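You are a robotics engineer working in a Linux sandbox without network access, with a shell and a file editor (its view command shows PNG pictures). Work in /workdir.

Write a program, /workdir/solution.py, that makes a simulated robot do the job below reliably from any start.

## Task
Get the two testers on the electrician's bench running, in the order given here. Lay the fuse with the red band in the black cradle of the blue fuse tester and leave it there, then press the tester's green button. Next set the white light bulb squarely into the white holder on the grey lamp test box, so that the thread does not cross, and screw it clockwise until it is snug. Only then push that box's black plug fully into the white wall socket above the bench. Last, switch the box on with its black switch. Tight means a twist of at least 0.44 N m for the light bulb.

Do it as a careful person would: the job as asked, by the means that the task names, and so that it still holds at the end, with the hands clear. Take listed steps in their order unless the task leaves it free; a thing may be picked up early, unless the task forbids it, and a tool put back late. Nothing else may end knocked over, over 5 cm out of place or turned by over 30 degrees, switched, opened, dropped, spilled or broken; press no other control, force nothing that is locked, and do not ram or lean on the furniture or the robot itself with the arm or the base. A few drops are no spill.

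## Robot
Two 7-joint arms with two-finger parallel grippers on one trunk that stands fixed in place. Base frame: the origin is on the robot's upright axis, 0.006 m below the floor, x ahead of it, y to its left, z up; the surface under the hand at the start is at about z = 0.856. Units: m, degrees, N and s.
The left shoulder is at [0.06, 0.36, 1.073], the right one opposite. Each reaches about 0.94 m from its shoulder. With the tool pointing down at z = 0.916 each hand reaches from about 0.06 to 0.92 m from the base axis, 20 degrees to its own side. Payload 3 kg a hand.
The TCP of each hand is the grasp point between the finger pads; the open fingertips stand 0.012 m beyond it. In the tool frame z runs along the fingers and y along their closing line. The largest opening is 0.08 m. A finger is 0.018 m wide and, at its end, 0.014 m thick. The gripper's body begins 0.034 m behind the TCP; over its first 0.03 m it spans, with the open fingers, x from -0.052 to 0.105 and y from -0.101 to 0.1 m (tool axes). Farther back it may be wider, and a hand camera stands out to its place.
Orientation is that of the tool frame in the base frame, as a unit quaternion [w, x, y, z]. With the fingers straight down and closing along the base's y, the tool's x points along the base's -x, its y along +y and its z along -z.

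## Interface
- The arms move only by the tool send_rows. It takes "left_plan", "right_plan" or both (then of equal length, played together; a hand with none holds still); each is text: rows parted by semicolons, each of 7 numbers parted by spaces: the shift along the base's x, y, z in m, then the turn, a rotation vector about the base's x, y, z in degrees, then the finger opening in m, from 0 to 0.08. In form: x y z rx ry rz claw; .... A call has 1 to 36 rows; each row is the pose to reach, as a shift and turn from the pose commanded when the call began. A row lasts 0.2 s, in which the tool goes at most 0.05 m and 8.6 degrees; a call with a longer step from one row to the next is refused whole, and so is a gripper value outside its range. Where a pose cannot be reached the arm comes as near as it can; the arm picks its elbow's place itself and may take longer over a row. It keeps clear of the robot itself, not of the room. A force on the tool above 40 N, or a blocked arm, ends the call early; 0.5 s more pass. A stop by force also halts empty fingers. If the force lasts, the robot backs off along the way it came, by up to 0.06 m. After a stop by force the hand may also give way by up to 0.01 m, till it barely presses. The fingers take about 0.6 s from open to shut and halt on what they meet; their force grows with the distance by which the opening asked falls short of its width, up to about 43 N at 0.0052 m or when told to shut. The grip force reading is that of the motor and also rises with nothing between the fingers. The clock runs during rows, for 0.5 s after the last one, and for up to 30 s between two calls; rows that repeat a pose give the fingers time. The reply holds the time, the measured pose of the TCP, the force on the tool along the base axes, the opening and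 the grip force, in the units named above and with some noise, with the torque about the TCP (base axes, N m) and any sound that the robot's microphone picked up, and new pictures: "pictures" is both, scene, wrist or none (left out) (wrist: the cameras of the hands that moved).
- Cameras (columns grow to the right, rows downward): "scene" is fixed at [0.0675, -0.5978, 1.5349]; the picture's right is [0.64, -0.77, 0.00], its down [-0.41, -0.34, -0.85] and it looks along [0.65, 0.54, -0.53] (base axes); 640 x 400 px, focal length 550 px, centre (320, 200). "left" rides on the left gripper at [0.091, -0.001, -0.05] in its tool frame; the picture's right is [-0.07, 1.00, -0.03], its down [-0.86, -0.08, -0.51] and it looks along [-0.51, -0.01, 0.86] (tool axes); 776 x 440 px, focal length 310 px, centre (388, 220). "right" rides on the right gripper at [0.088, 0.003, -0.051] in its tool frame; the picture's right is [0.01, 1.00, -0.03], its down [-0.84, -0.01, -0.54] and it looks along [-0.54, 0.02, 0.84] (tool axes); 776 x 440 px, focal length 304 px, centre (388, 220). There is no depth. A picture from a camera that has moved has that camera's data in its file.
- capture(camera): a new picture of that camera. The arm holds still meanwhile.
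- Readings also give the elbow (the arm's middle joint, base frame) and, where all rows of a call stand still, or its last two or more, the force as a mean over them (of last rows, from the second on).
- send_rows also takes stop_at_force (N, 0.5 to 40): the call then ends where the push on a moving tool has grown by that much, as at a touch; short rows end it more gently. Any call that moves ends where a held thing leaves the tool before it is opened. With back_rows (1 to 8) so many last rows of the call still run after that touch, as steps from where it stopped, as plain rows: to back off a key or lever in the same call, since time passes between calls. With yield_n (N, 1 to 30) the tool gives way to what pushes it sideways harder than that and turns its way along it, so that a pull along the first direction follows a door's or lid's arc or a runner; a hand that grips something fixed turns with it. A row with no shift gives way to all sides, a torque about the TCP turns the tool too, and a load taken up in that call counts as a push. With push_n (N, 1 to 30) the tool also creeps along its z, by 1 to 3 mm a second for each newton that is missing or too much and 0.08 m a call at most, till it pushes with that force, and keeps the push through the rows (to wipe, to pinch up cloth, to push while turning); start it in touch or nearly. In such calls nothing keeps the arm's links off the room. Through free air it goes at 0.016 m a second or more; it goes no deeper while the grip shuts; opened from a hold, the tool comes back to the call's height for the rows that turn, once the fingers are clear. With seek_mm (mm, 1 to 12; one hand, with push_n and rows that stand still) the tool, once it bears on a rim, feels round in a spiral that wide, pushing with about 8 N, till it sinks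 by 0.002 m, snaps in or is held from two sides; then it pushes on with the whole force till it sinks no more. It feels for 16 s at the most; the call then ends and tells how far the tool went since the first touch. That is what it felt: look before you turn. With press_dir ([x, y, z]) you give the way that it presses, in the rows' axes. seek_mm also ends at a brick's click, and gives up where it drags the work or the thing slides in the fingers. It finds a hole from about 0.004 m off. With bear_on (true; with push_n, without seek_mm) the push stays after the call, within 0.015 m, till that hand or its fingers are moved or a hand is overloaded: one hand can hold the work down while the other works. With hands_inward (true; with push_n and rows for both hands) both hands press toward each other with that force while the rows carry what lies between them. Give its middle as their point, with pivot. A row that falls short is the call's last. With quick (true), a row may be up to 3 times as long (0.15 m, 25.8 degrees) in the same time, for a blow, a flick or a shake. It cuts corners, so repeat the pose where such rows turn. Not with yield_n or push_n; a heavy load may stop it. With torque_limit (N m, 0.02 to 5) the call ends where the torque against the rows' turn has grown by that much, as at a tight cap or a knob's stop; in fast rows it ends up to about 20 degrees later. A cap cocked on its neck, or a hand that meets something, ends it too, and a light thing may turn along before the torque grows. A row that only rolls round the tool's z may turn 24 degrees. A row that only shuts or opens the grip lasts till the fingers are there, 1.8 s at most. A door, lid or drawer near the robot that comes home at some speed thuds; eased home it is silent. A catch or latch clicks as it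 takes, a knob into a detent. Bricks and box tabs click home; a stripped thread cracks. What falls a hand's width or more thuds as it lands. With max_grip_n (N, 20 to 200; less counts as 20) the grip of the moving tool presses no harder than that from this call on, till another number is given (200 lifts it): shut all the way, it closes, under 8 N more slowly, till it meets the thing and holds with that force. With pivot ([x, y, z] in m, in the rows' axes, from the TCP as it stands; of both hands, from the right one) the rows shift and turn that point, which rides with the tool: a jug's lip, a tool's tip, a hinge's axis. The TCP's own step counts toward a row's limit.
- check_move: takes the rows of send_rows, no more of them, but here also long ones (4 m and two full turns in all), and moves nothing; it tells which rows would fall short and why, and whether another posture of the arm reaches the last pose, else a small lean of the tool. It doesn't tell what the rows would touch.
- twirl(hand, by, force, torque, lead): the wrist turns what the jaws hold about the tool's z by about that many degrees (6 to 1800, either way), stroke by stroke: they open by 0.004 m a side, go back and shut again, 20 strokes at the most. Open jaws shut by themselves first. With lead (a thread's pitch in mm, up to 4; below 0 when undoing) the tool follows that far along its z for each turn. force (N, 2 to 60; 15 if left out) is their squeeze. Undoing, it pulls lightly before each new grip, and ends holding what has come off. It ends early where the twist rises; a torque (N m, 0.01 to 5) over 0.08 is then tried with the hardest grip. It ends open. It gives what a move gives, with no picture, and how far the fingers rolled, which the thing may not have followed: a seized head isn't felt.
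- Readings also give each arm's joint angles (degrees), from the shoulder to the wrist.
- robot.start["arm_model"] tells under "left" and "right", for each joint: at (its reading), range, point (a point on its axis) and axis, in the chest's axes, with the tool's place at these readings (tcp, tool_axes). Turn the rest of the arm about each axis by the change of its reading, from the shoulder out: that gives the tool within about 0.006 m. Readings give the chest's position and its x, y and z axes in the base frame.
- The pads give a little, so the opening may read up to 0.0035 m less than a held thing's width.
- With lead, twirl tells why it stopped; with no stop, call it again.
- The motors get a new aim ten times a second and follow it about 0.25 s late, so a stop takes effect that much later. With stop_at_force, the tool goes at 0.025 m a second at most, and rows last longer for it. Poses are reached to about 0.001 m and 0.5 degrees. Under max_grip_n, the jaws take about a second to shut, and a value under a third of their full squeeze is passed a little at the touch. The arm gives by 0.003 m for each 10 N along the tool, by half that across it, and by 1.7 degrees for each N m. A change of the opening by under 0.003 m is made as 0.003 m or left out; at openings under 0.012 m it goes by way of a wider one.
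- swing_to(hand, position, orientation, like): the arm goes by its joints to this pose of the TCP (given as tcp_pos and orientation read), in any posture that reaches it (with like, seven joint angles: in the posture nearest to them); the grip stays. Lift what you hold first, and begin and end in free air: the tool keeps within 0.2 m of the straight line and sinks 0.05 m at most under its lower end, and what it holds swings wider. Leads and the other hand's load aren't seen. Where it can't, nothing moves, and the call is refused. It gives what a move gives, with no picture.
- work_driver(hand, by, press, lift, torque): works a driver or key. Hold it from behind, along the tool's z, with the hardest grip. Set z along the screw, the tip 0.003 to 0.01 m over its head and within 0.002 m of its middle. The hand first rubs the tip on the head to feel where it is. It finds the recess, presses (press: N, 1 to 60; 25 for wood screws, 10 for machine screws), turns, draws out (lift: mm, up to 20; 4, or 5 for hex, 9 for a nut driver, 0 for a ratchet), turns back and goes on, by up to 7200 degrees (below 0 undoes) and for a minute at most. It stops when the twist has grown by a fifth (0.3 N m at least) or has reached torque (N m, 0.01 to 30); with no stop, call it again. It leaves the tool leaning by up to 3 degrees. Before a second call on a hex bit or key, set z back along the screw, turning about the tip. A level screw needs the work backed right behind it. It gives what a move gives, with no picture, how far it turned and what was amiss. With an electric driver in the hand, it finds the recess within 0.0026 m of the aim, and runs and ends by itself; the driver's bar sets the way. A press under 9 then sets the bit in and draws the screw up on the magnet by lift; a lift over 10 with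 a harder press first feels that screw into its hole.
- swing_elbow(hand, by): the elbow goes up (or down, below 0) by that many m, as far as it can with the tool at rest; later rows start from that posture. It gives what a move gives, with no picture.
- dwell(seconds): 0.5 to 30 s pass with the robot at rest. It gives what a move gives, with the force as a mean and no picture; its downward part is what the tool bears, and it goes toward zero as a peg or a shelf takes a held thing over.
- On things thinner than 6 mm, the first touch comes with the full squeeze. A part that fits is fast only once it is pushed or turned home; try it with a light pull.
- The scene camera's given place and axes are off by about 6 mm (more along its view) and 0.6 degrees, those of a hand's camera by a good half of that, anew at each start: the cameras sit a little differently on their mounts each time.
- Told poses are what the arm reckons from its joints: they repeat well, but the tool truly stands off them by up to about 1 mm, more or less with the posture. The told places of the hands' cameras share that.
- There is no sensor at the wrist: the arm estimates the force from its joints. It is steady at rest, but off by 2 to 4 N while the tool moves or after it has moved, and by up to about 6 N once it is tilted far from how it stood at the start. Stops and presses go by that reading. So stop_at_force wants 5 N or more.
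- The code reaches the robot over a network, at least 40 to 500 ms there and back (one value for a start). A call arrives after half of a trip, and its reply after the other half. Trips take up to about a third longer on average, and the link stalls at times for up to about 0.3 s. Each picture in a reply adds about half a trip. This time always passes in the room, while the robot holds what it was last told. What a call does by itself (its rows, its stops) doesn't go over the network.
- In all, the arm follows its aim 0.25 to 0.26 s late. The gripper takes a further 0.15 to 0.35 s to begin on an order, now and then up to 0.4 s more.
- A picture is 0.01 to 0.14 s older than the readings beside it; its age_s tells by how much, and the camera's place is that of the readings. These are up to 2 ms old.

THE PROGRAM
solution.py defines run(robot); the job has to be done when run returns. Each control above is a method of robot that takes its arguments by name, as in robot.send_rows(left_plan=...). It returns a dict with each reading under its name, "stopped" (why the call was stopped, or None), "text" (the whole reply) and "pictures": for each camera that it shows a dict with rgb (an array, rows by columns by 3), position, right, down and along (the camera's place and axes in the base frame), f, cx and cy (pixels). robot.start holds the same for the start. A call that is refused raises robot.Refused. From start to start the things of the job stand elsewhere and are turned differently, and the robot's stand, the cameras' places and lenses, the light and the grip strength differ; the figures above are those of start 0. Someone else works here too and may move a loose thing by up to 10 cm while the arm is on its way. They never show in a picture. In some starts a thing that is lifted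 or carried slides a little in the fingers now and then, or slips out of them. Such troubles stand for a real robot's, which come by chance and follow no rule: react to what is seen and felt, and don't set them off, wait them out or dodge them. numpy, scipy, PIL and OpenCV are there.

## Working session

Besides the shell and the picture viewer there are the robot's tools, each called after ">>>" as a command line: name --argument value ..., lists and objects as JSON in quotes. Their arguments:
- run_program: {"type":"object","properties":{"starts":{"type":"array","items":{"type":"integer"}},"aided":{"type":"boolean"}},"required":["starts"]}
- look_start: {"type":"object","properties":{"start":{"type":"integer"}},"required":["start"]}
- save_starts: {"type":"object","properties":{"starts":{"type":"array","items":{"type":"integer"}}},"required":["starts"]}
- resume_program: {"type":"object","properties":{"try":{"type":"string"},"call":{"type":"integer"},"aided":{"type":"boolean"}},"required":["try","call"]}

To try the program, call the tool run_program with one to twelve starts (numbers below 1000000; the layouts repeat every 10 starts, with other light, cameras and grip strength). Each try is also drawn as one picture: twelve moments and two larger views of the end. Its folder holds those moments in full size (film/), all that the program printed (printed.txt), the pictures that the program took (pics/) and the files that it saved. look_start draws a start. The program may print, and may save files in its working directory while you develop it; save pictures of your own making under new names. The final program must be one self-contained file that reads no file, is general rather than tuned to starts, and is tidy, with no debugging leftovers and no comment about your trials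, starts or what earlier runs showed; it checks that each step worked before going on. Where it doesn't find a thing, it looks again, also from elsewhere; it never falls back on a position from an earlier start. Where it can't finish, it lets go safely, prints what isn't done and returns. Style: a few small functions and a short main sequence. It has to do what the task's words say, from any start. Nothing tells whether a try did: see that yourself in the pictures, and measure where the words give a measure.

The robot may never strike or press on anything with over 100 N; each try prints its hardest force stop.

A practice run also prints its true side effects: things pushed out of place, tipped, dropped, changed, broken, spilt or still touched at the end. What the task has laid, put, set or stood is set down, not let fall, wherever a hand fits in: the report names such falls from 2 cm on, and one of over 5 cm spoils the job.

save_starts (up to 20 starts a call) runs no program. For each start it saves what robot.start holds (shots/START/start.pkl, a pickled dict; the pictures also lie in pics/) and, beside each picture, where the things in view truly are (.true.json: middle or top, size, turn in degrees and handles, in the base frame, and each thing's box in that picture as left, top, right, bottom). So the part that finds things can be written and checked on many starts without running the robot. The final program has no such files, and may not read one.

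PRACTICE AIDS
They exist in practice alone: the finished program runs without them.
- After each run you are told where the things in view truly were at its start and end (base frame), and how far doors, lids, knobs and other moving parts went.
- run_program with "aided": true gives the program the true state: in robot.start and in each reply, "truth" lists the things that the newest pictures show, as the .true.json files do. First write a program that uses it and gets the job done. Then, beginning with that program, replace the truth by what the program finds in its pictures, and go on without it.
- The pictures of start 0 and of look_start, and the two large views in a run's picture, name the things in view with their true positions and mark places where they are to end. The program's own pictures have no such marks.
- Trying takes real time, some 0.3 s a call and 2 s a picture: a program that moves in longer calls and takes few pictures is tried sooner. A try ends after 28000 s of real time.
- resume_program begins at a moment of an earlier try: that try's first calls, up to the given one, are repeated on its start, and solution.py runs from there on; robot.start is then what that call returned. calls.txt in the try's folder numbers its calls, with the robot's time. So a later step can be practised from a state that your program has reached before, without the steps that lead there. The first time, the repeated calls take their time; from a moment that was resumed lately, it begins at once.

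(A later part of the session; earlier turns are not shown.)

View /tmp/m.png

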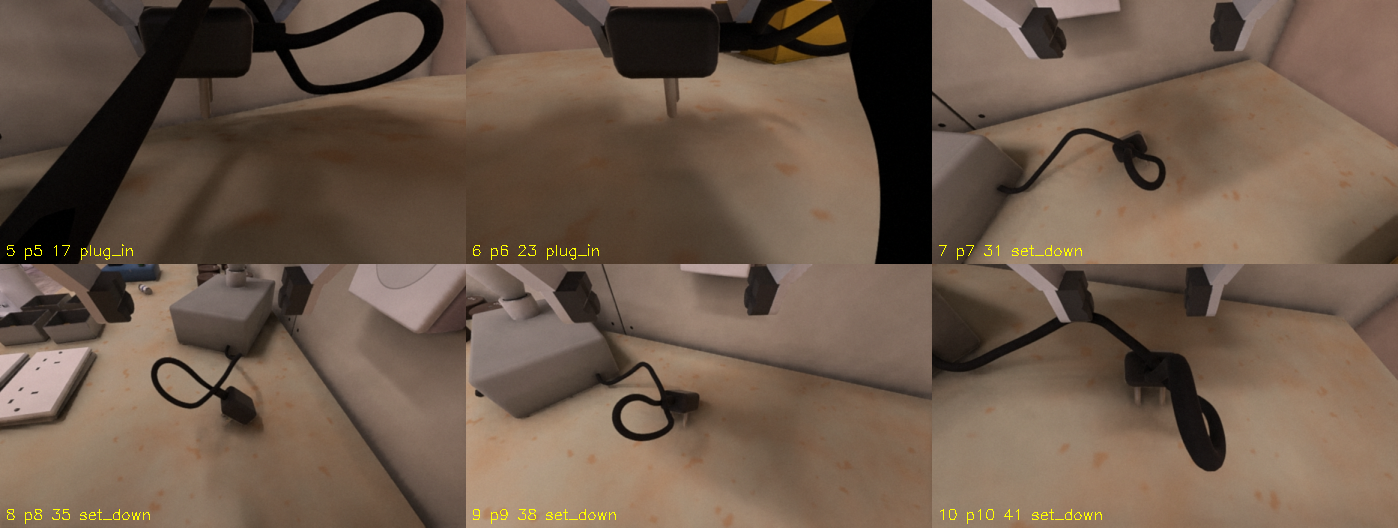

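```bash
cd /workdir && wc -l dev/src/*.py && cat dev/mk && cat dev/src/a_head.py && cat dev/src/c_arm.py
```

```text
  109 dev/src/a_head.py
  194 dev/src/b_vision.py
   93 dev/src/bb_things.py
  313 dev/src/c_arm.py
  436 dev/src/d_bench.py
  240 dev/src/e_steps.py
 1385 total
#!/bin/bash
# usage: dev/mk [extra files]  -> solution.py (with debug hooks);  dev/mk final -> clean
cd /workdir; if [ "$1" = final ]; then cat dev/src/a_* dev/src/b_* dev/src/bb_* dev/src/[c-e]_* > solution.py; else cat dev/src/a_* dev/src/b_* dev/src/bb_* dev/src/[c-e]_* "$@" dev/dbg.py dev/dbg2.py > solution.py; fi; python3 -B -c "import solution"
"""Test a fuse, then fit a bulb into the lamp test box, plug the box in and switch it on.

Poses are 4 x 4 matrices in the base frame. Things are found by fitting their outlines
to the hand cameras' pictures; moves are chosen against a simple model of the room.
"""
from collections import defaultdict, namedtuple
from contextlib import suppress
from copy import copy
from dataclasses import dataclass, replace
from functools import cache, partial, reduce
from itertools import cycle, islice, product
from operator import itemgetter, mul

import cv2
import numpy as np
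from scipy.spatial import ConvexHull
from scipy.spatial.transform import Rotation


class Failed(Exception):
    """An attempt at a step did not work."""


class Blocked(Failed):
    """No clear way was found for a move."""


# ---------------------------------------------------------------- geometry

def pose(place=(0, 0, 0), axes=np.eye(3)):
    matrix = np.eye(4)
    matrix[:3, :3], matrix[:3, 3] = axes, place
    return matrix


def shift(x=0.0, y=0.0, z=0.0):
    return pose((x, y, z))


def turn(x=0.0, y=0.0, z=0.0):
    """A turn by a rotation vector in degrees."""
    return pose(axes=cv2.Rodrigues(np.radians([x, y, z]))[0])


def lean(heading, pitch=0.0, roll=0.0):
    """The tool pointing down, its fingers raised by pitch toward the heading."""
    return turn(z=heading) @ turn(y=180 - pitch) @ turn(z=roll)


def place(frame):
    return frame[..., :3, 3]


def heading(vector):
    return np.degrees(np.arctan2(vector[1], vector[0]))


def apply(frame, points):
    return np.asarray(points) @ frame[:3, :3].T + frame[:3, 3]


def inverse(frame):
    return pose(-frame[:3, :3].T @ frame[:3, 3], frame[:3, :3].T)


def length(vectors):
    return np.linalg.norm(vectors, axis=-1)


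def angle(one, other):
    return np.degrees(np.arctan2(length(np.cross(one, other)), np.dot(one, other)))


def difference(start, end):
    """The shift and the rotation vector (degrees) that lead from start to end."""
    return place(end - start), np.degrees(cv2.Rodrigues(end[:3, :3] @ start[:3, :3].T)[0][:, 0])


def line(poses, step=0.03, degrees=8.0):
    """Closely spaced poses along straight lines through the given ones, the first left out."""
    path = []
    for start, end in zip(poses, poses[1:]):
        move, spin = difference(start, end)
        count = int(max(length(move) / step, length(spin) / degrees)) + 1
        path += [pose(place(start) + part * move, (turn(*part * spin) @ start)[:3, :3])
                 for part in np.arange(1, count + 1) / count]
    return path


def lattice(low, high, spacing=1.0):
    """Points that fill a block, its corners among them."""
    axes = [np.linspace(a, b, int(np.ceil((b - a) / spacing)) + 1) for a, b in zip(low, high)]
    return np.stack(np.meshgrid(*axes), -1).reshape(-1, 3)


def lathe(profile, sides=24):
    """Points on a body of revolution about z, from (radius, height) pairs."""
    angles = (np.arange(sides) + 0.5) * 2 * np.pi / sides
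    return np.array([(r * np.cos(a), r * np.sin(a), z) for r, z in profile for a in angles])


def rounded(low, high, radius):
    """Points on the corners of a block with rounded edges."""
    middle, half = np.add(low, high) / 2, np.subtract(high, low) / 2
    octant = lattice((0, 0, 0), (1, 1, 1), 2)[1:]
    corner = half - radius + radius * octant / length(octant)[:, None]
    return np.vstack([middle + signs * corner for signs in product((-1, 1), repeat=3)])


# ---------------------------------------------------------------- clearance

def balls(points, radius=0.0):
    return np.insert(np.asarray(points, float), 3, radius, axis=-1)


BOTTOM = np.array([0, 0, 1, -1])  # gives a sphere's lowest height
CAMERA = np.array([0.09, 0, -0.05])
HAND = np.vstack([
    balls(lattice((-0.01, -0.092, -0.1), (0.01, 0.092, -0.044), 0.024), 0.009),
    balls(lattice((-0.052, -0.016, -0.085), (-0.032, 0.016, -0.035))),
    balls([(0.093, 0, -0.068), (0.06, 0, -0.085)], 0.021),
    balls([(-0.04, -0.04, -0.127), (-0.055, -0.055, -0.127)], 0.028),
    balls([(0, 0, z) for z in np.linspace(-0.265, -0.125, 6)], 0.048)])


def swept(spheres, path):
    """Spheres that ride on the tool, for each pose of a path."""
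    path = np.asarray(path)
    return balls(spheres[:, :3] @ path[:, :3, :3].swapaxes(1, 2) + place(path)[:, None], spheres[:, 3])


def hand(opening):
    return np.vstack([HAND, *map(balls, fingers(opening, FINGER_ROOT))])


def gaps(spheres, blocks):
    """The gap from each sphere (x, y, z, radius) to the nearest of the blocks (frame, low, high)."""
    frames, low, high = map(np.float32, zip(*blocks))
    local = frames[:, :3, :3].swapaxes(1, 2) @ (np.float32(spheres.reshape(-1, 4).T[:3]).copy() - frames[:, :3, 3:])
    out = np.maximum(low[..., None] - local, local - high[..., None])
    nearest = np.min(np.linalg.norm(np.maximum(out, 0), axis=1) + np.minimum(out.max(1), 0), 0)
    return nearest.reshape(spheres.shape[:-1]) - spheres[..., 3]


def clearance(spheres, blocks):
    return gaps(spheres, blocks).min()


def hand_clearance(path, opening, blocks):
    """The gap that the hand keeps along a path; the fingertips may come closer."""
    tips = balls(np.vstack(fingers(opening, FINGER_TIP - (0, 0, 0.004))))
    return min(clearance(swept(hand(opening), path), blocks), 4 * clearance(swept(tips, path), blocks))


# ---------------------------------------------------------------- arms

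# Poses to go through in straight lines; hold is the tool's pose on a thing, which a swing then takes to the later poses.
Option = namedtuple("Option", "cost poses opening hold later", defaults=[0.08, None, ()])
WIDEST_ANGLES = np.radians([118, 95, 135, 163, 180, 150, 210])
LEVERS = np.array([0.6, 0.6, 0.5, 0.5, 0.25, 0.3, 0.12])  # about how far the hand is from each joint's axis
EASY_POSTURE = np.radians([0, 20, 0, 100, 0, 55, 0])
SEED_POSTURES = EASY_POSTURE + np.radians([50, 20, 80, 20, 160, 40, 170]) * np.random.default_rng(0).uniform(-1, 1, (60, 7))


class Chain:
    """An arm's kinematics, for many postures at once: each is a row of joint angles in radians."""

    def __init__(self, model, chest):
        self.zero = np.radians(model["at"])
        self.low, self.high = np.clip(np.radians(model["range"]).T, -WIDEST_ANGLES, WIDEST_ANGLES)
        self.tool = chest @ pose(model["tcp"], np.transpose(model["tool_axes"]))
        self.hinges = [chest @ pose(point, Rotation.align_vectors(axis, (0, 0, 1))[0].as_matrix())
                       for point, axis in zip(model["point"], model["axis"])]
        self.links = [inverse(one) @ other for one, other in zip(self.hinges, self.hinges[1:] + [self.tool])]

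    def forward(self, postures):
        """The frames of the seven joints, each with its axis along z, and of the tool."""
        frames = [np.tile(self.hinges[0], (len(postures), 1, 1))]
        for link, change in zip(self.links, np.transpose(postures - self.zero)):
            spin = np.tile(np.eye(4), (len(postures), 1, 1))
            spin[:, :2, :2] = np.transpose([[np.cos(change), np.sin(change)], [-np.sin(change), np.cos(change)]])
            frames.append(frames[-1] @ spin @ link)
        return np.array(frames)

    def solve(self, goal, postures, rounds=25):
        """Postures near the given ones that reach the goal, and which of them do."""
        for _ in range(rounds):
            frames = self.forward(postures)
            axes, tools = frames[:7, :, :3, 2], frames[7]
            reached = np.abs(goal - tools).max((1, 2)) < 5e-4
            if reached.all():
                break
            error = np.c_[place(goal - tools), np.cross(tools[:, :3, :3], goal[:3, :3], axis=-2).sum(2) / 2]
            motions = np.dstack([np.cross(axes, place(tools - frames[:7])), axes]).swapaxes(0, 1)
            unstopped = self.step(postures, motions, error) != postures
            postures = self.step(postures, motions * unstopped[..., None], error)
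        return postures, reached

    def step(self, postures, motions, error):
        """One damped step against the tool's error, within the joints' limits."""
        change = motions @ np.linalg.solve(motions.swapaxes(1, 2) @ motions + 1e-4 * np.eye(6), error[..., None])
        change = change[..., 0] / np.maximum(1, np.abs(change).max(1) / 0.4)
        return self.limited(postures + change)

    def limited(self, postures, slack=0.06):
        return np.clip(postures, self.low + slack, self.high - slack)

    def follow(self, path, firsts):
        """The series of postures that follow a path on from each of the first ones, as far as they can."""
        series = np.array(firsts)[:, None]
        for goal in path:
            if len(series):
                postures, reached = self.solve(goal, 0.7 * series[:, -1] + 0.3 * self.limited(series[:, -1], 0.45), 8)
                smooth = np.abs(postures - series[:, -1]).max(1) < 0.5
                series = np.hstack([series, postures[:, None]])[reached & smooth]
        return series

    def winding(self, *posture):
        """The tool's turn as a quaternion; those of two postures point apart if it turns the long way between them."""
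        axes = np.array(self.hinges)[:, :3, 2]
        return reduce(mul, Rotation.from_rotvec(axes * (posture - self.zero)[:, None])).as_quat()

    def limbs(self, postures):
        """Spheres round the elbow, the forearm and the wrist."""
        elbow, wrist = self.forward(postures)[[3, 5]]
        return np.hstack([balls(np.linspace(place(elbow), place(wrist), 6, axis=1), 0.075),
                          swept(balls([(0, 0, -0.07), (0, 0, 0.07)], 0.055), wrist)])

    def strain(self, postures):
        """A cost that grows near joint limits, near full stretch and with joint travel."""
        slack = np.minimum(postures - self.low, self.high - postures).min(0)
        slack[3] = min(slack[3], postures[:, 3].min() - 0.6)
        awkward = np.abs(postures - EASY_POSTURE)[:, [0, 2, 4]].mean()
        travel = np.abs(np.diff(postures, axis=0)).sum()
        return 3 * np.maximum(0.3 - slack, 0).sum() + 0.5 * awkward + 0.03 * travel


class Arm:
    """One arm with its gripper and its camera."""

    def __init__(self, robot, side):
        self.robot, self.side = robot, side
        chest = pose(robot.start["chest position"], np.transpose(robot.start["chest axes"]))
        self.chain = Chain(robot.start["arm_model"][side], chest)
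        self.random = np.random.default_rng(0)
        self.mount_error = np.eye(4)
        self.opening = 0.08
        self.sounds = ""
        self.load = None
        self.way_back = []
        self.read(robot.start, UPRIGHT)

    def read(self, reply, aim):
        """Take over the readings after a move to an aim; tell whether it ran to its end."""
        w, x, y, z = reply[self.side + "_orientation"]
        self.tool = pose(reply[self.side + "_tcp_pos"], Rotation.from_quat([x, y, z, w]).as_matrix())
        self.joints = np.radians(reply[self.side + "_joint angles"])
        self.width = reply[self.side + "_gripper_width"]
        move, spin = difference(self.tool, aim)
        self.aim = self.tool if reply["stopped"] or length(move) > 0.01 or length(spin) > 4 else aim
        self.sounds += str(reply.get("heard", ""))
        return not reply["stopped"]

    def play(self, path, **limits):
        for first in range(0, len(path), 36):
            goals = path[first:first + 36]
            rows = [np.r_[(*difference(self.aim, goal), self.opening)] for goal in goals]
            plan = "; ".join(" ".join(f"{value:.5f}" for value in row) for row in rows)
            if not self.read(self.robot.send_rows(**{self.side + "_plan": plan}, **limits), goals[-1]):
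                return False
        return True

    def move(self, *poses, step=0.03, degrees=7.0):
        """Go through the poses in straight lines."""
        if not self.play(line([self.aim, *poses], step, degrees)):
            raise Failed(f"the {self.side} hand was stopped on its way")

    def feel(self, goal, force, *via):
        """Go slowly toward the goal; tell whether a touch ended the move."""
        return not self.play(line([self.aim, *via, goal], 0.002), stop_at_force=force)

    def push(self, path, direction, force, **seeking):
        """Go along a path while pressing in a direction."""
        self.play(path, push_n=force, press_dir=direction.tolist(), **seeking)
        self.aim = self.tool

    def grip(self, opening):
        self.opening = opening
        self.play([self.aim] * 4)

    def picture(self):
        picture = self.robot.capture(camera=self.side)["pictures"][self.side]
        told = pose(picture["position"], np.transpose([picture[axis] for axis in ("right", "down", "along")]))
        return View(picture, self.tool @ self.mount_error @ inverse(self.tool) @ told)

    def look(self):
        """A picture with the fingers blanked out."""
        view = self.picture()
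        for finger in fingers(self.width - 0.001, 1.1 * np.vstack([FINGER_TIP, FINGER_ROOT])):
            view.hide(apply(self.tool, finger))
        return view

    def calibrate(self):
        """Correct the camera's place by where it sees the open finger pads."""
        views = [self.picture()]
        match = best_of(PADS.fit(self.tool @ pose(offset), views, (8, 8, 8, 0.5, 0, 0.5), 20)
                        for offset in lattice((-0.004,) * 3, (0.004,) * 3))
        if not match:
            raise Failed(f"the {self.side} camera does not see the fingers")
        self.mount_error = inverse(match.frame) @ self.tool @ self.mount_error

    def body(self, postures):
        """Spheres round the arm, the hand and its load in these postures."""
        spheres = [hand(self.width), *map(balls, fingers(self.width, FINGER_TIP))]
        if self.load:
            spheres.extend(swept(self.load[0].surface(), [inverse(self.load[1])]))
        return np.hstack([swept(np.vstack(spheres), self.chain.forward(postures)[7]), self.chain.limbs(postures)])

    def choose(self, options, blocks, from_here=False, margin=0.003, wanted=0.02, patience=25):
        """The best option that is in reach and keeps the margin from the blocks, and the posture to begin it in."""
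        def crowding(gap):
            return 5 * max(0, 1 - gap / wanted) ** 3 if gap > margin else np.inf

        def legs(option):
            return [(option.opening, *np.ravel(poses)) for poses in (option.poses, option.later) if len(poses)]

        def path(poses):
            poses = np.reshape(poses, (-1, 4, 4))
            return line([self.tool if from_here else poses[0], *poses])

        @cache
        def tightness(opening, *poses):
            return crowding(hand_clearance(path(poses), opening, blocks))

        @cache
        def tracks(_, *poses):
            """The costs of following a leg in various postures, with the first and the last of these."""
            firsts, reached = self.chain.solve(path(poses)[0], [self.joints] if from_here else SEED_POSTURES)
            return [(self.chain.strain(series) + crowding(clearance(self.chain.limbs(series), blocks) / 2),
                     series[0], series[-1]) for series in self.chain.follow(path(poses), np.array(firsts)[reached])]

        def travel(joints, goal, loaded):
            """The cost of a swing; a load is turned the short way round, or a cord would wind round the hand."""
            return np.inf if loaded and winding(*joints) @ winding(*goal) < 0 else 0.15 * np.abs(goal - joints).sum()

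        best, best_cost, winding = None, np.inf, cache(self.chain.winding)
        ranked = [(option.cost + sum(tightness(*leg) for leg in legs(option)), option) for option in options]
        for least, option in sorted(ranked, key=itemgetter(0)):
            if least + 0.4 >= best_cost or best and patience <= 0:
                break
            plans = [(least, [], self.joints)]
            for leg in legs(option):
                plans = plans and [min(((so_far + cost + travel(joints, first, firsts or self.load), [*firsts, first], last)
                                        for so_far, firsts, joints in plans), key=itemgetter(0))
                                   for cost, first, last in tracks(*leg) if cost < np.inf]
            patience -= bool(plans)
            for cost, firsts, _ in plans:
                if cost < best_cost:
                    best, best_cost = (option, firsts[0]), cost
        if best is None:
            raise Blocked(f"the {self.side} hand finds no clear way")
        return best

    def route(self, goal, lack):
        """Stops of a swing to the goal: drafts are bent till one has room, by ever milder standards."""
        def draft():
            stops = [self.joints, *self.way_back[:self.random.integers(len(self.way_back) + 1) * (rigour < 0.5)]]
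            via = self.random.normal((stops[-1] + goal) / 2, 0.8 * np.sqrt(1 - rigour))
            return evenly([*stops, self.chain.limited(via), goal])

        for rigour in np.geomspace(1, 0.06, 24):
            band = min((draft() for _ in range(12 if rigour < 1 else 1)), key=lambda band: lack(band, rigour).max())
            for _ in range(40):
                if lack(band, rigour).max() < 0.003:
                    self.way_back = shortcut(list(band), lambda *ends: lack(evenly(ends), rigour).max() < 0.004)[::-1]
                    return self.way_back[::-1]
                band = evenly([self.joints, *self.chain.limited(bent(band, partial(lack, rigour=rigour))[1:-1]), goal])
        raise Blocked(f"the {self.side} arm finds no clear way")

    def swing(self, postures):
        """Go through the postures; where one is refused, take the same way in a posture of the arm's choice."""
        for joints, tool in zip(postures, self.chain.forward(postures)[7]):
            x, y, z, w = Rotation.from_matrix(tool[:3, :3]).as_quat().tolist()
            try:
                reply = self.robot.swing_to(hand=self.side, position=place(tool).tolist(), orientation=[w, x, y, z],
                                            like=np.degrees(joints).tolist())
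            except self.robot.Refused:
                self.move(*self.chain.forward(joint_line([self.joints, joints], 0.1))[7])
            else:
                if not self.read(reply, tool):
                    raise Failed(f"the {self.side} arm was stopped on its way")


def joint_line(stops, step):
    """Postures at most a step apart through the given ones, the first left out."""
    return [joints for start, end in zip(stops, stops[1:])
            for joints in np.linspace(start, end, int(np.abs(end - start).max() / step) + 2)[1:]]


def evenly(stops):
    """Postures along the given ones, so spaced that the hand goes about as far from each to the next."""
    marks = np.cumsum([0, *length(np.diff(stops, axis=0) * LEVERS)])
    parts = np.linspace(0, marks[-1], int(marks[-1] / 0.015) + 3)
    return np.transpose([np.interp(parts, marks, angles) for angles in np.transpose(stops)])


def bent(band, lack):
    """A band of postures pushed one step out of wherever it lacks room."""
    lacks = lack(band)
    tight = np.flatnonzero(lacks)
    slopes = ([lack(band[tight] + nudge) for nudge in np.diag(0.004 / LEVERS)] - lacks[tight]).T / 0.004
    steps = np.minimum(lacks[tight] / (length(slopes) ** 2 + 0.01), 0.03 / (length(slopes) + 0.01))
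    shares = np.exp(-np.subtract.outer(np.arange(len(band)), tight) ** 2 / 12)
    return band - shares * steps @ slopes / LEVERS / shares.sum(1, keepdims=True).clip(1)


def shortcut(stops, free):
    """The stops without those that can be skipped."""
    last = next((n for n in range(len(stops) - 1, 1, -1) if free(stops[0], stops[n])), 1)
    return stops[:1] + shortcut(stops[last:], free) if stops else []
```

```bash
cd /workdir && cat dev/src/b_vision.py dev/src/bb_things.py
```

```text
# ---------------------------------------------------------------- vision

LIGHT, RED, BLUE = np.eye(3)
FINGER_TIP = lattice((-0.009, 0, -0.012), (0.009, 0.014, 0.012))
FINGER_ROOT = lattice((-0.01, 0.008, -0.04), (0.01, 0.026, -0.02))


def fingers(opening, shape):
    one = shape + (0, opening / 2, 0)
    return [one, one * (1, -1, 1)]


def blur(picture, width):
    return cv2.GaussianBlur(picture, (0, 0), width)


class View:
    """A picture as three tints: brightness, red against green, and blue against yellow."""

    def __init__(self, picture, camera):
        self.camera, self.focal = camera, picture["f"]
        self.centre = np.array([picture["cx"], picture["cy"]]) - 0.5
        red, green, blue = np.moveaxis(picture["rgb"] / np.median(picture["rgb"][::4, ::4], axis=(0, 1)), 2, 0)
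        light = (red + green + blue) / 3
        colours = np.dstack([red - green, blue - (red + green) / 2]) / (light[..., None] + 0.15)
        self.tints = np.float32(np.dstack([blur(2 * np.sqrt(light), 0.6), blur(colours, 1)]))

    def project(self, points):
        local = apply(inverse(self.camera), points)
        return self.centre + self.focal * local[..., :2] / np.maximum(local[..., 2:], 0.01)

    def sample(self, pixels):
        """The tints at an n x m array of pixels; NaN where nothing is seen."""
        if pixels.size == 0:
            return np.zeros((*pixels.shape[:2], 3))
        return cv2.remap(self.tints, np.float32(pixels), None, cv2.INTER_LINEAR, borderValue=(np.nan,) * 3)

    def glows(self, middle):
        """Whether the glass round a place is bright and without any shading."""
        light = self.sample(self.project(middle + lathe([(0.014, -0.005), (0.014, 0.012)]))[None])[0] @ LIGHT
        light = light[np.isfinite(light)]
        return len(light) > 20 and light.mean() > 2.3 and light.std() < 0.01 * light.mean()

    def hide(self, points):
        cv2.fillConvexPoly(self.tints, cv2.convexHull(np.int32(self.project(points))), (np.nan,) * 3)


def part(points, tint, spacing=0.002, bare=lambda normal: True):
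    """Samples along the edges of a convex part that stands out from its surround by the tint.

    A sample holds its place, the edge's direction, the normals of the faces on either side
    (zero for a face that isn't bare), the tint and a weight.
    """
    hull, samples = ConvexHull(points), []
    normals = np.array([normal * bare(normal) for normal in hull.equations[:, :3]])
    for face, corner in product(np.flatnonzero(normals.any(1)), range(3)):
        inner, start, end = points[np.roll(hull.simplices[face], -corner)]
        normal, beyond = normals[face], normals[hull.neighbors[face, corner]]
        if normal @ beyond < 0.9999:
            along = (end - start) * np.sign(np.cross(end - start, normal) @ (start - inner))
            count = int(length(along) / spacing) + 1
            samples += [np.r_[start + (end - start) * (n + 0.5) / count, along, normal, beyond, tint,
                              length(along) / spacing / count] for n in range(count)]
    return np.array(samples)


class Match(namedtuple("Match", "evidence support frame")):
    """A fitted frame, with the sum and the share of its outline that lies on edges; true if convincing."""

    def __bool__(self):
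        return bool(self.support > 0.45 and self.evidence > 12)

    def score(self):
        return self.support + self.evidence / 200


def best_of(matches):
    return max(matches, key=lambda match: match.evidence)


class Shape:
    """A thing's looks: its parts, and the convex body that hides those behind it (if plain, also those before it)."""

    def __init__(self, body, main, *parts, plain=False):
        self.planes = ConvexHull(body).equations + (0, 0, 0, 0.0005)
        self.main, self.samples, self.plain = main, np.vstack([main, *parts]), plain

    def outline(self, eye, samples):
        """Those samples that show on an outline from a place, and the directions out of it."""
        sight = eye - samples[:, :3]
        front, beyond = (np.einsum("ij,ij->i", samples[:, n:n + 3], sight) > 0 for n in (6, 9))
        samples = samples[front & ~beyond]
        start, end = (points @ self.planes[:, :3].T + self.planes[:, 3] for points in (samples[:, :3], eye))
        crossing = start / (start - end + 1e-12)
        enters = np.where(start > end, crossing, -1 if self.plain else 0).max(1)
        samples = samples[enters >= np.where(start > end, 1, crossing).min(1)]
        outward = np.cross(samples[:, :3] - eye, samples[:, 3:6])
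        return samples, outward / length(outward)[:, None]

    def edges(self, frame, view, reach):
        """Look for edges up to reach pixels beside the outline.

        Gives for each sample: how its outline moves with the six freedoms of the frame,
        the edge's offset, the edge's strength (0 to 1) and the sample's weight.
        """
        camera = inverse(frame) @ view.camera
        samples, outward = self.outline(place(camera), self.samples)
        points, rays = samples[:, :3], samples[:, :3] - place(camera)
        outward /= length(outward @ camera[:3, :2])[:, None]
        motion = outward * (view.focal / (rays @ camera[:3, 2]))[:, None]
        steps = np.arange(-reach - 1.5, reach + 1.6, 0.5)
        pixels = view.project(apply(frame, points))[:, None] + steps[:, None] * (outward @ camera[:3, :2])[:, None]
        profiles = np.sum(view.sample(pixels) * samples[:, None, 12:15], 2)
        seen = np.isfinite(profiles[:, np.abs(steps) <= 2]).all(1)
        drops = profiles[seen, :-4] - profiles[seen, 4:]
        before, drop, after, steps = drops[:, :-2], drops[:, 1:-1], drops[:, 2:], steps[3:-3]
        peaks = np.where((drop > before) & (drop >= after), np.maximum(drop, 0), 0)
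        offsets = steps + np.where(peaks > 0, (after - before) / (8 * drop - 4 * before - 4 * after + 1e-6), 0)
        best = np.arange(len(drop)), np.argmax(np.tanh(peaks / 2) / (1 + (steps / reach) ** 2), 1)
        return np.c_[motion, np.cross(points, motion)][seen], offsets[best], np.minimum(peaks[best], 1), samples[seen, 15]

    def fit(self, frame, views, slack, widest=8, axes=np.eye(3)):
        """Move the frame till the outline lies on edges; slack (mm, degrees) is its freedom along the axes."""
        modes, moved = np.kron(np.eye(2), axes) * np.r_[np.divide(slack[:3], 1000), np.radians(slack[3:])], np.zeros(6)
        for reach in np.geomspace(max(widest, 8), 2, 7).round():
            motion, offsets, strengths, weights = map(
                np.concatenate, zip(*(self.edges(frame, view, reach) for view in views)))
            motion, step = motion @ modes, np.zeros(6)
            for scale in (reach, reach / 2, reach / 3):
                trust = weights * strengths / (1 + ((offsets - motion @ step) / scale) ** 2) ** 2 / 2
                step = np.linalg.solve((motion.T * trust) @ motion + np.eye(6), (motion.T * trust) @ offsets - moved)
            moved, step = moved + step, modes @ step
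            frame = frame @ shift(*step[:3]) @ turn(*np.degrees(step[3:]))
        agreement = weights @ (strengths / (1 + offsets ** 4))
        return Match(agreement - 0.35 * weights.sum(), agreement / (weights.sum() + 10), frame)


@dataclass(eq=False)
class Thing:
    name: str
    shape: Shape
    grain: float  # the step of a search for it
    rests: list  # the heights and turns in which it may lie
    slack: tuple  # how far it may be off such a rest, in mm and degrees
    bulk: list  # the corners of blocks that enclose it, in mm
    lookalike: float = 0  # the score that other things may reach with its shape

    def surface(self):
        return balls(np.vstack([lattice(*MM * np.array(corners), 0.03) for corners in self.bulk]))

    def contrast(self, frame, view, offsets):
        """How well the main part stands out from its surround, with the frame shifted by each offset."""
        samples, outward = self.shape.outline(place(inverse(frame) @ view.camera), self.shape.main)
        if len(samples) == 0:
            return np.zeros(len(offsets))
        spread = np.searchsorted(np.cumsum(samples[:, 15]), np.linspace(0, 0.95, 20) * samples[:, 15].sum())
        inside, outside = (view.sample(view.project(offsets[:, None] + apply(frame, probes[spread])))
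                           for probes in (samples[:, :3] + way * self.grain * outward for way in (-1, 1)))
        steps = np.tanh((inside - outside) @ samples[0, 12:15] / 2)
        return np.where(np.isfinite(steps), steps, 0.3).mean(1)

    def guesses(self, views, ground, low, high):
        """The likeliest frames within a rectangle on the ground frame."""
        offsets = lattice((-0.06, -0.06, 0), (0.06, 0.06, 0), self.grain)
        for height, turned in self.rests:
            frames = [ground @ pose(middle) @ turned for middle in lattice((*low, height), (*high, height), 0.115)]
            scores = np.array([sum(self.contrast(frame, view, offsets) for view in views) for frame in frames])
            for tile in np.argsort(-scores.max(1))[:2 + len(frames) // 20]:
                yield pose(offsets[scores[tile].argmax()]) @ frames[tile]

    def fit(self, views, guesses):
        """The best match that one of the guessed frames leads to, whichever way round."""
        matches = []
        for frame in guesses:
            scale = max(view.focal / length(place(frame - view.camera)) for view in views)
            matches.append(self.shape.fit(frame, views, self.slack, 1.5 * self.grain * scale))
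        frames = [match.frame for match in sorted(matches, key=lambda match: -match.evidence)[:4]]
        frames += [frames[0] @ turn(z=yaw) for yaw in (90, 180, 270)]
        return best_of(self.shape.fit(frame, views, self.slack) for frame in frames)

    def fit_in_hand(self, view, tool, grip):
        """The match between the fingers: as it was gripped, unless it clearly has slid or pivoted since."""
        def likelihood(match):
            slide, pivot = difference(tool, match.frame @ grip)
            return match.score() - 10 * length(slide) - length(pivot) / 130

        fit = partial(self.shape.fit, views=[view], axes=grip[:3, :3])
        changes = product(lattice((-0.007, 0, -0.007), (0.007, 0, 0.007), 0.007), range(-28, 29, 14))
        stayed = fit(tool @ inverse(grip), slack=(1, 0.5, 1, 0.3, 0.5, 0.3))
        moved = max((fit(tool @ pose(slide) @ turn(y=pivot) @ inverse(grip), slack=(4, 1.5, 4, 3, 5, 3), widest=20)
                     for slide, pivot in changes), key=likelihood)
        return moved if likelihood(moved) > likelihood(stayed) + 0.12 else stayed


# ---------------------------------------------------------------- the things (sizes in mm)

MM = 0.001
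UPRIGHT = np.eye(4)


def rod(radius, start, end, frame=UPRIGHT, sides=24):
    return MM * apply(frame, lathe([(radius, start), (radius, end)], sides))


def slab(low, high):
    return lattice(MM * np.array(low), MM * np.array(high))


def pads_shape():
    profile = ((-8, -5.4), (10.2, -5.4), (10.2, 9), (0, 12), (-8, 11.5))
    pads = fingers(0.08, MM * np.array([(x, y, z) for y in (0, 8.4) for x, z in profile]))
    return Shape(pads[0], *(part(pad, -8 * LIGHT) for pad in pads))


def fuse_shape(colour):
    def side(normal):
        return abs(normal[0]) < 0.5

    band, white, core = (rod(radius, -end, end, turn(y=90), 8) for radius, end in ((9.4, 3.2), (9.1, 14.9), (9, 23)))
    whole = MM * apply(turn(y=90), lathe([(7.8, -25), (9.3, -23), (9.3, 23), (7.8, 25)], 8))
    return Shape(core, part(band, colour, 0.001, side), part(white, 8 * LIGHT, 0.003, side), part(whole, 25 * BLUE, 0.003))


def tester_shape():
    case = MM * rounded((-124, -19, -50), (33, 111, -9), 8)
    brass = (slab((-101.5, y, -5.5), (-68.5, y + 17.7, -5.3)) for y in (17.15, 57.15))
    return Shape(case, part(case, 4 * BLUE, 0.005), part(rod(9, -6, -1, shift(-1.5)), -5 * RED - 2 * BLUE),
                 part(slab((-15, 24, -8), (15, 94.4, -7.8)), 4 * LIGHT),
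                 *(part(contact, 3 * LIGHT - 3 * BLUE) for contact in brass))


def bulb_shape():
    glass = MM * lathe([(14, -55.5), (29.5, -19.9), (30.2, -0.9), (21.5, 18.2), (9.5, 25)])
    return Shape(glass, part(glass, 6 * LIGHT + 12 * BLUE), part(rod(13, -79.5, -55.5), -10 * LIGHT))


def box_shape():
    case = MM * rounded((-60, -70, -95), (140, 70, -25), 6.5)
    return Shape(case, part(case, 30 * BLUE, 0.006), part(rod(20, -25, 0), 10 * LIGHT),
                 part(rod(15.1, -0.2, 0), -6 * LIGHT), part(slab((79.4, -71, -75), (100.6, -70, -45)), -10 * LIGHT))


def plug_shape():
    body, outlet = MM * rounded((-18, -20, -12), (18, 20, 12), 6.4), shift(z=1.8) @ turn(x=90)
    return Shape(body, part(body, -8 * LIGHT), part(rod(5.25, 20, 34.3, outlet), -8 * LIGHT, 0.001),
                 part(rod(3, 34.3, 42, outlet), -8 * LIGHT, bare=lambda normal: abs(normal[1]) < 0.5), plain=True)


def socket_shape():
    plate = slab((0, -41.5, -41.5), (6.9, 41.5, 41.5))
    holes = (rod(2.75, 0, 0.3, shift(y=y, z=-0.4) @ turn(y=90)) for y in (-9.5, 9.5))
    return Shape(plate, part(plate, 8 * LIGHT, 0.004), part(rod(24.1, 0, 0.3, turn(y=90)), 8 * LIGHT, 0.006),
                 *(part(hole, -5 * LIGHT, 0.0006) for hole in holes))


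def rests(height, step, tilt=UPRIGHT, span=360):
    return [(height, turn(z=yaw) @ tilt) for yaw in range(0, span, step)]


PADS = pads_shape()
SOCKET = Thing("wall socket", socket_shape(), 0.015, [(0.17, turn(z=yaw)) for yaw in (-10, 0, 10)],
               (30, 30, 15, 0, 0, 10), [((0, -42, -42), (42, 42, 42))])
FUSE, BLUE_FUSE, YELLOW_FUSE = (
    Thing(name + " fuse", fuse_shape(colour), 0.0033, rests(0.009, 30, span=180) + rests(0.051, 30, span=180),
          (10, 10, 4, 0, 3, 20), [((-25, -9, -9), (25, 9, 9))])
    for name, colour in (("red", 4 * RED + 2 * BLUE), ("blue", 3 * BLUE), ("yellow", -3 * BLUE - 2 * RED)))
TESTER = Thing("fuse tester", tester_shape(), 0.015, rests(0.05, 20), (10, 10, 3, 0, 0, 20),
               [((-125, -20, -50), (35, 112, -9)), ((-108, 11, -9), (-62, 81, 1)), ((-10, -10, -9), (10, 10, 0))])
BULB = Thing("bulb", bulb_shape(), 0.008, rests(0.08, 360) + rests(0.153, 360) + rests(0.033, 30, turn(x=78)),
             (10, 10, 10, 10, 10, 0),
             [((-18, -18, 10), (18, 18, 25)), ((-27, -27, -40), (27, 27, 10)), ((-13, -13, -80), (13, 13, -40))])
BOX = Thing("lamp test box", box_shape(), 0.015, rests(0.095, 15), (10, 10, 3, 0, 0, 20),
            [((-60, -70, -95), (140, 70, -25)), ((-19, -19, -25), (19, 19, 0))])
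PLUG = Thing("plug", plug_shape(), 0.007,
             [rest for tilt in (0, 35, -30, -60) for rest in rests(0.031 - abs(tilt) / 8000, 30, turn(x=tilt))]
             + rests(0.17, 360, turn(y=-90) @ turn(z=-90)),
             (10, 10, 3, 10, 10, 20), [((-17, -19, -12), (17, 19, 12)), ((-12, -2, -31), (12, 2, -12))], 0.86)

CRADLE = shift(-0.085, 0.046, 0.001) @ turn(z=90)  # the fuse's place, from the tester's button
HOLDER = shift(z=0.06)  # the bulb's place before it is turned, from the holder's mouth
SWITCH = shift(0.09, -0.07, -0.06)  # the lever's pivot, from the holder's mouth
CORD = (0.16, 0, -0.07)  # where the cord leaves the box, from the holder's mouth
SLEEVE = (0, -0.05, 0)  # where the cord leaves the plug
CORD_LENGTH = 0.255  # as far as the cord surely reaches between its stiff ends
PLUGGED = shift(-0.012) @ turn(y=-90) @ turn(z=-90)  # the plug's place with its cord down, from the socket
```

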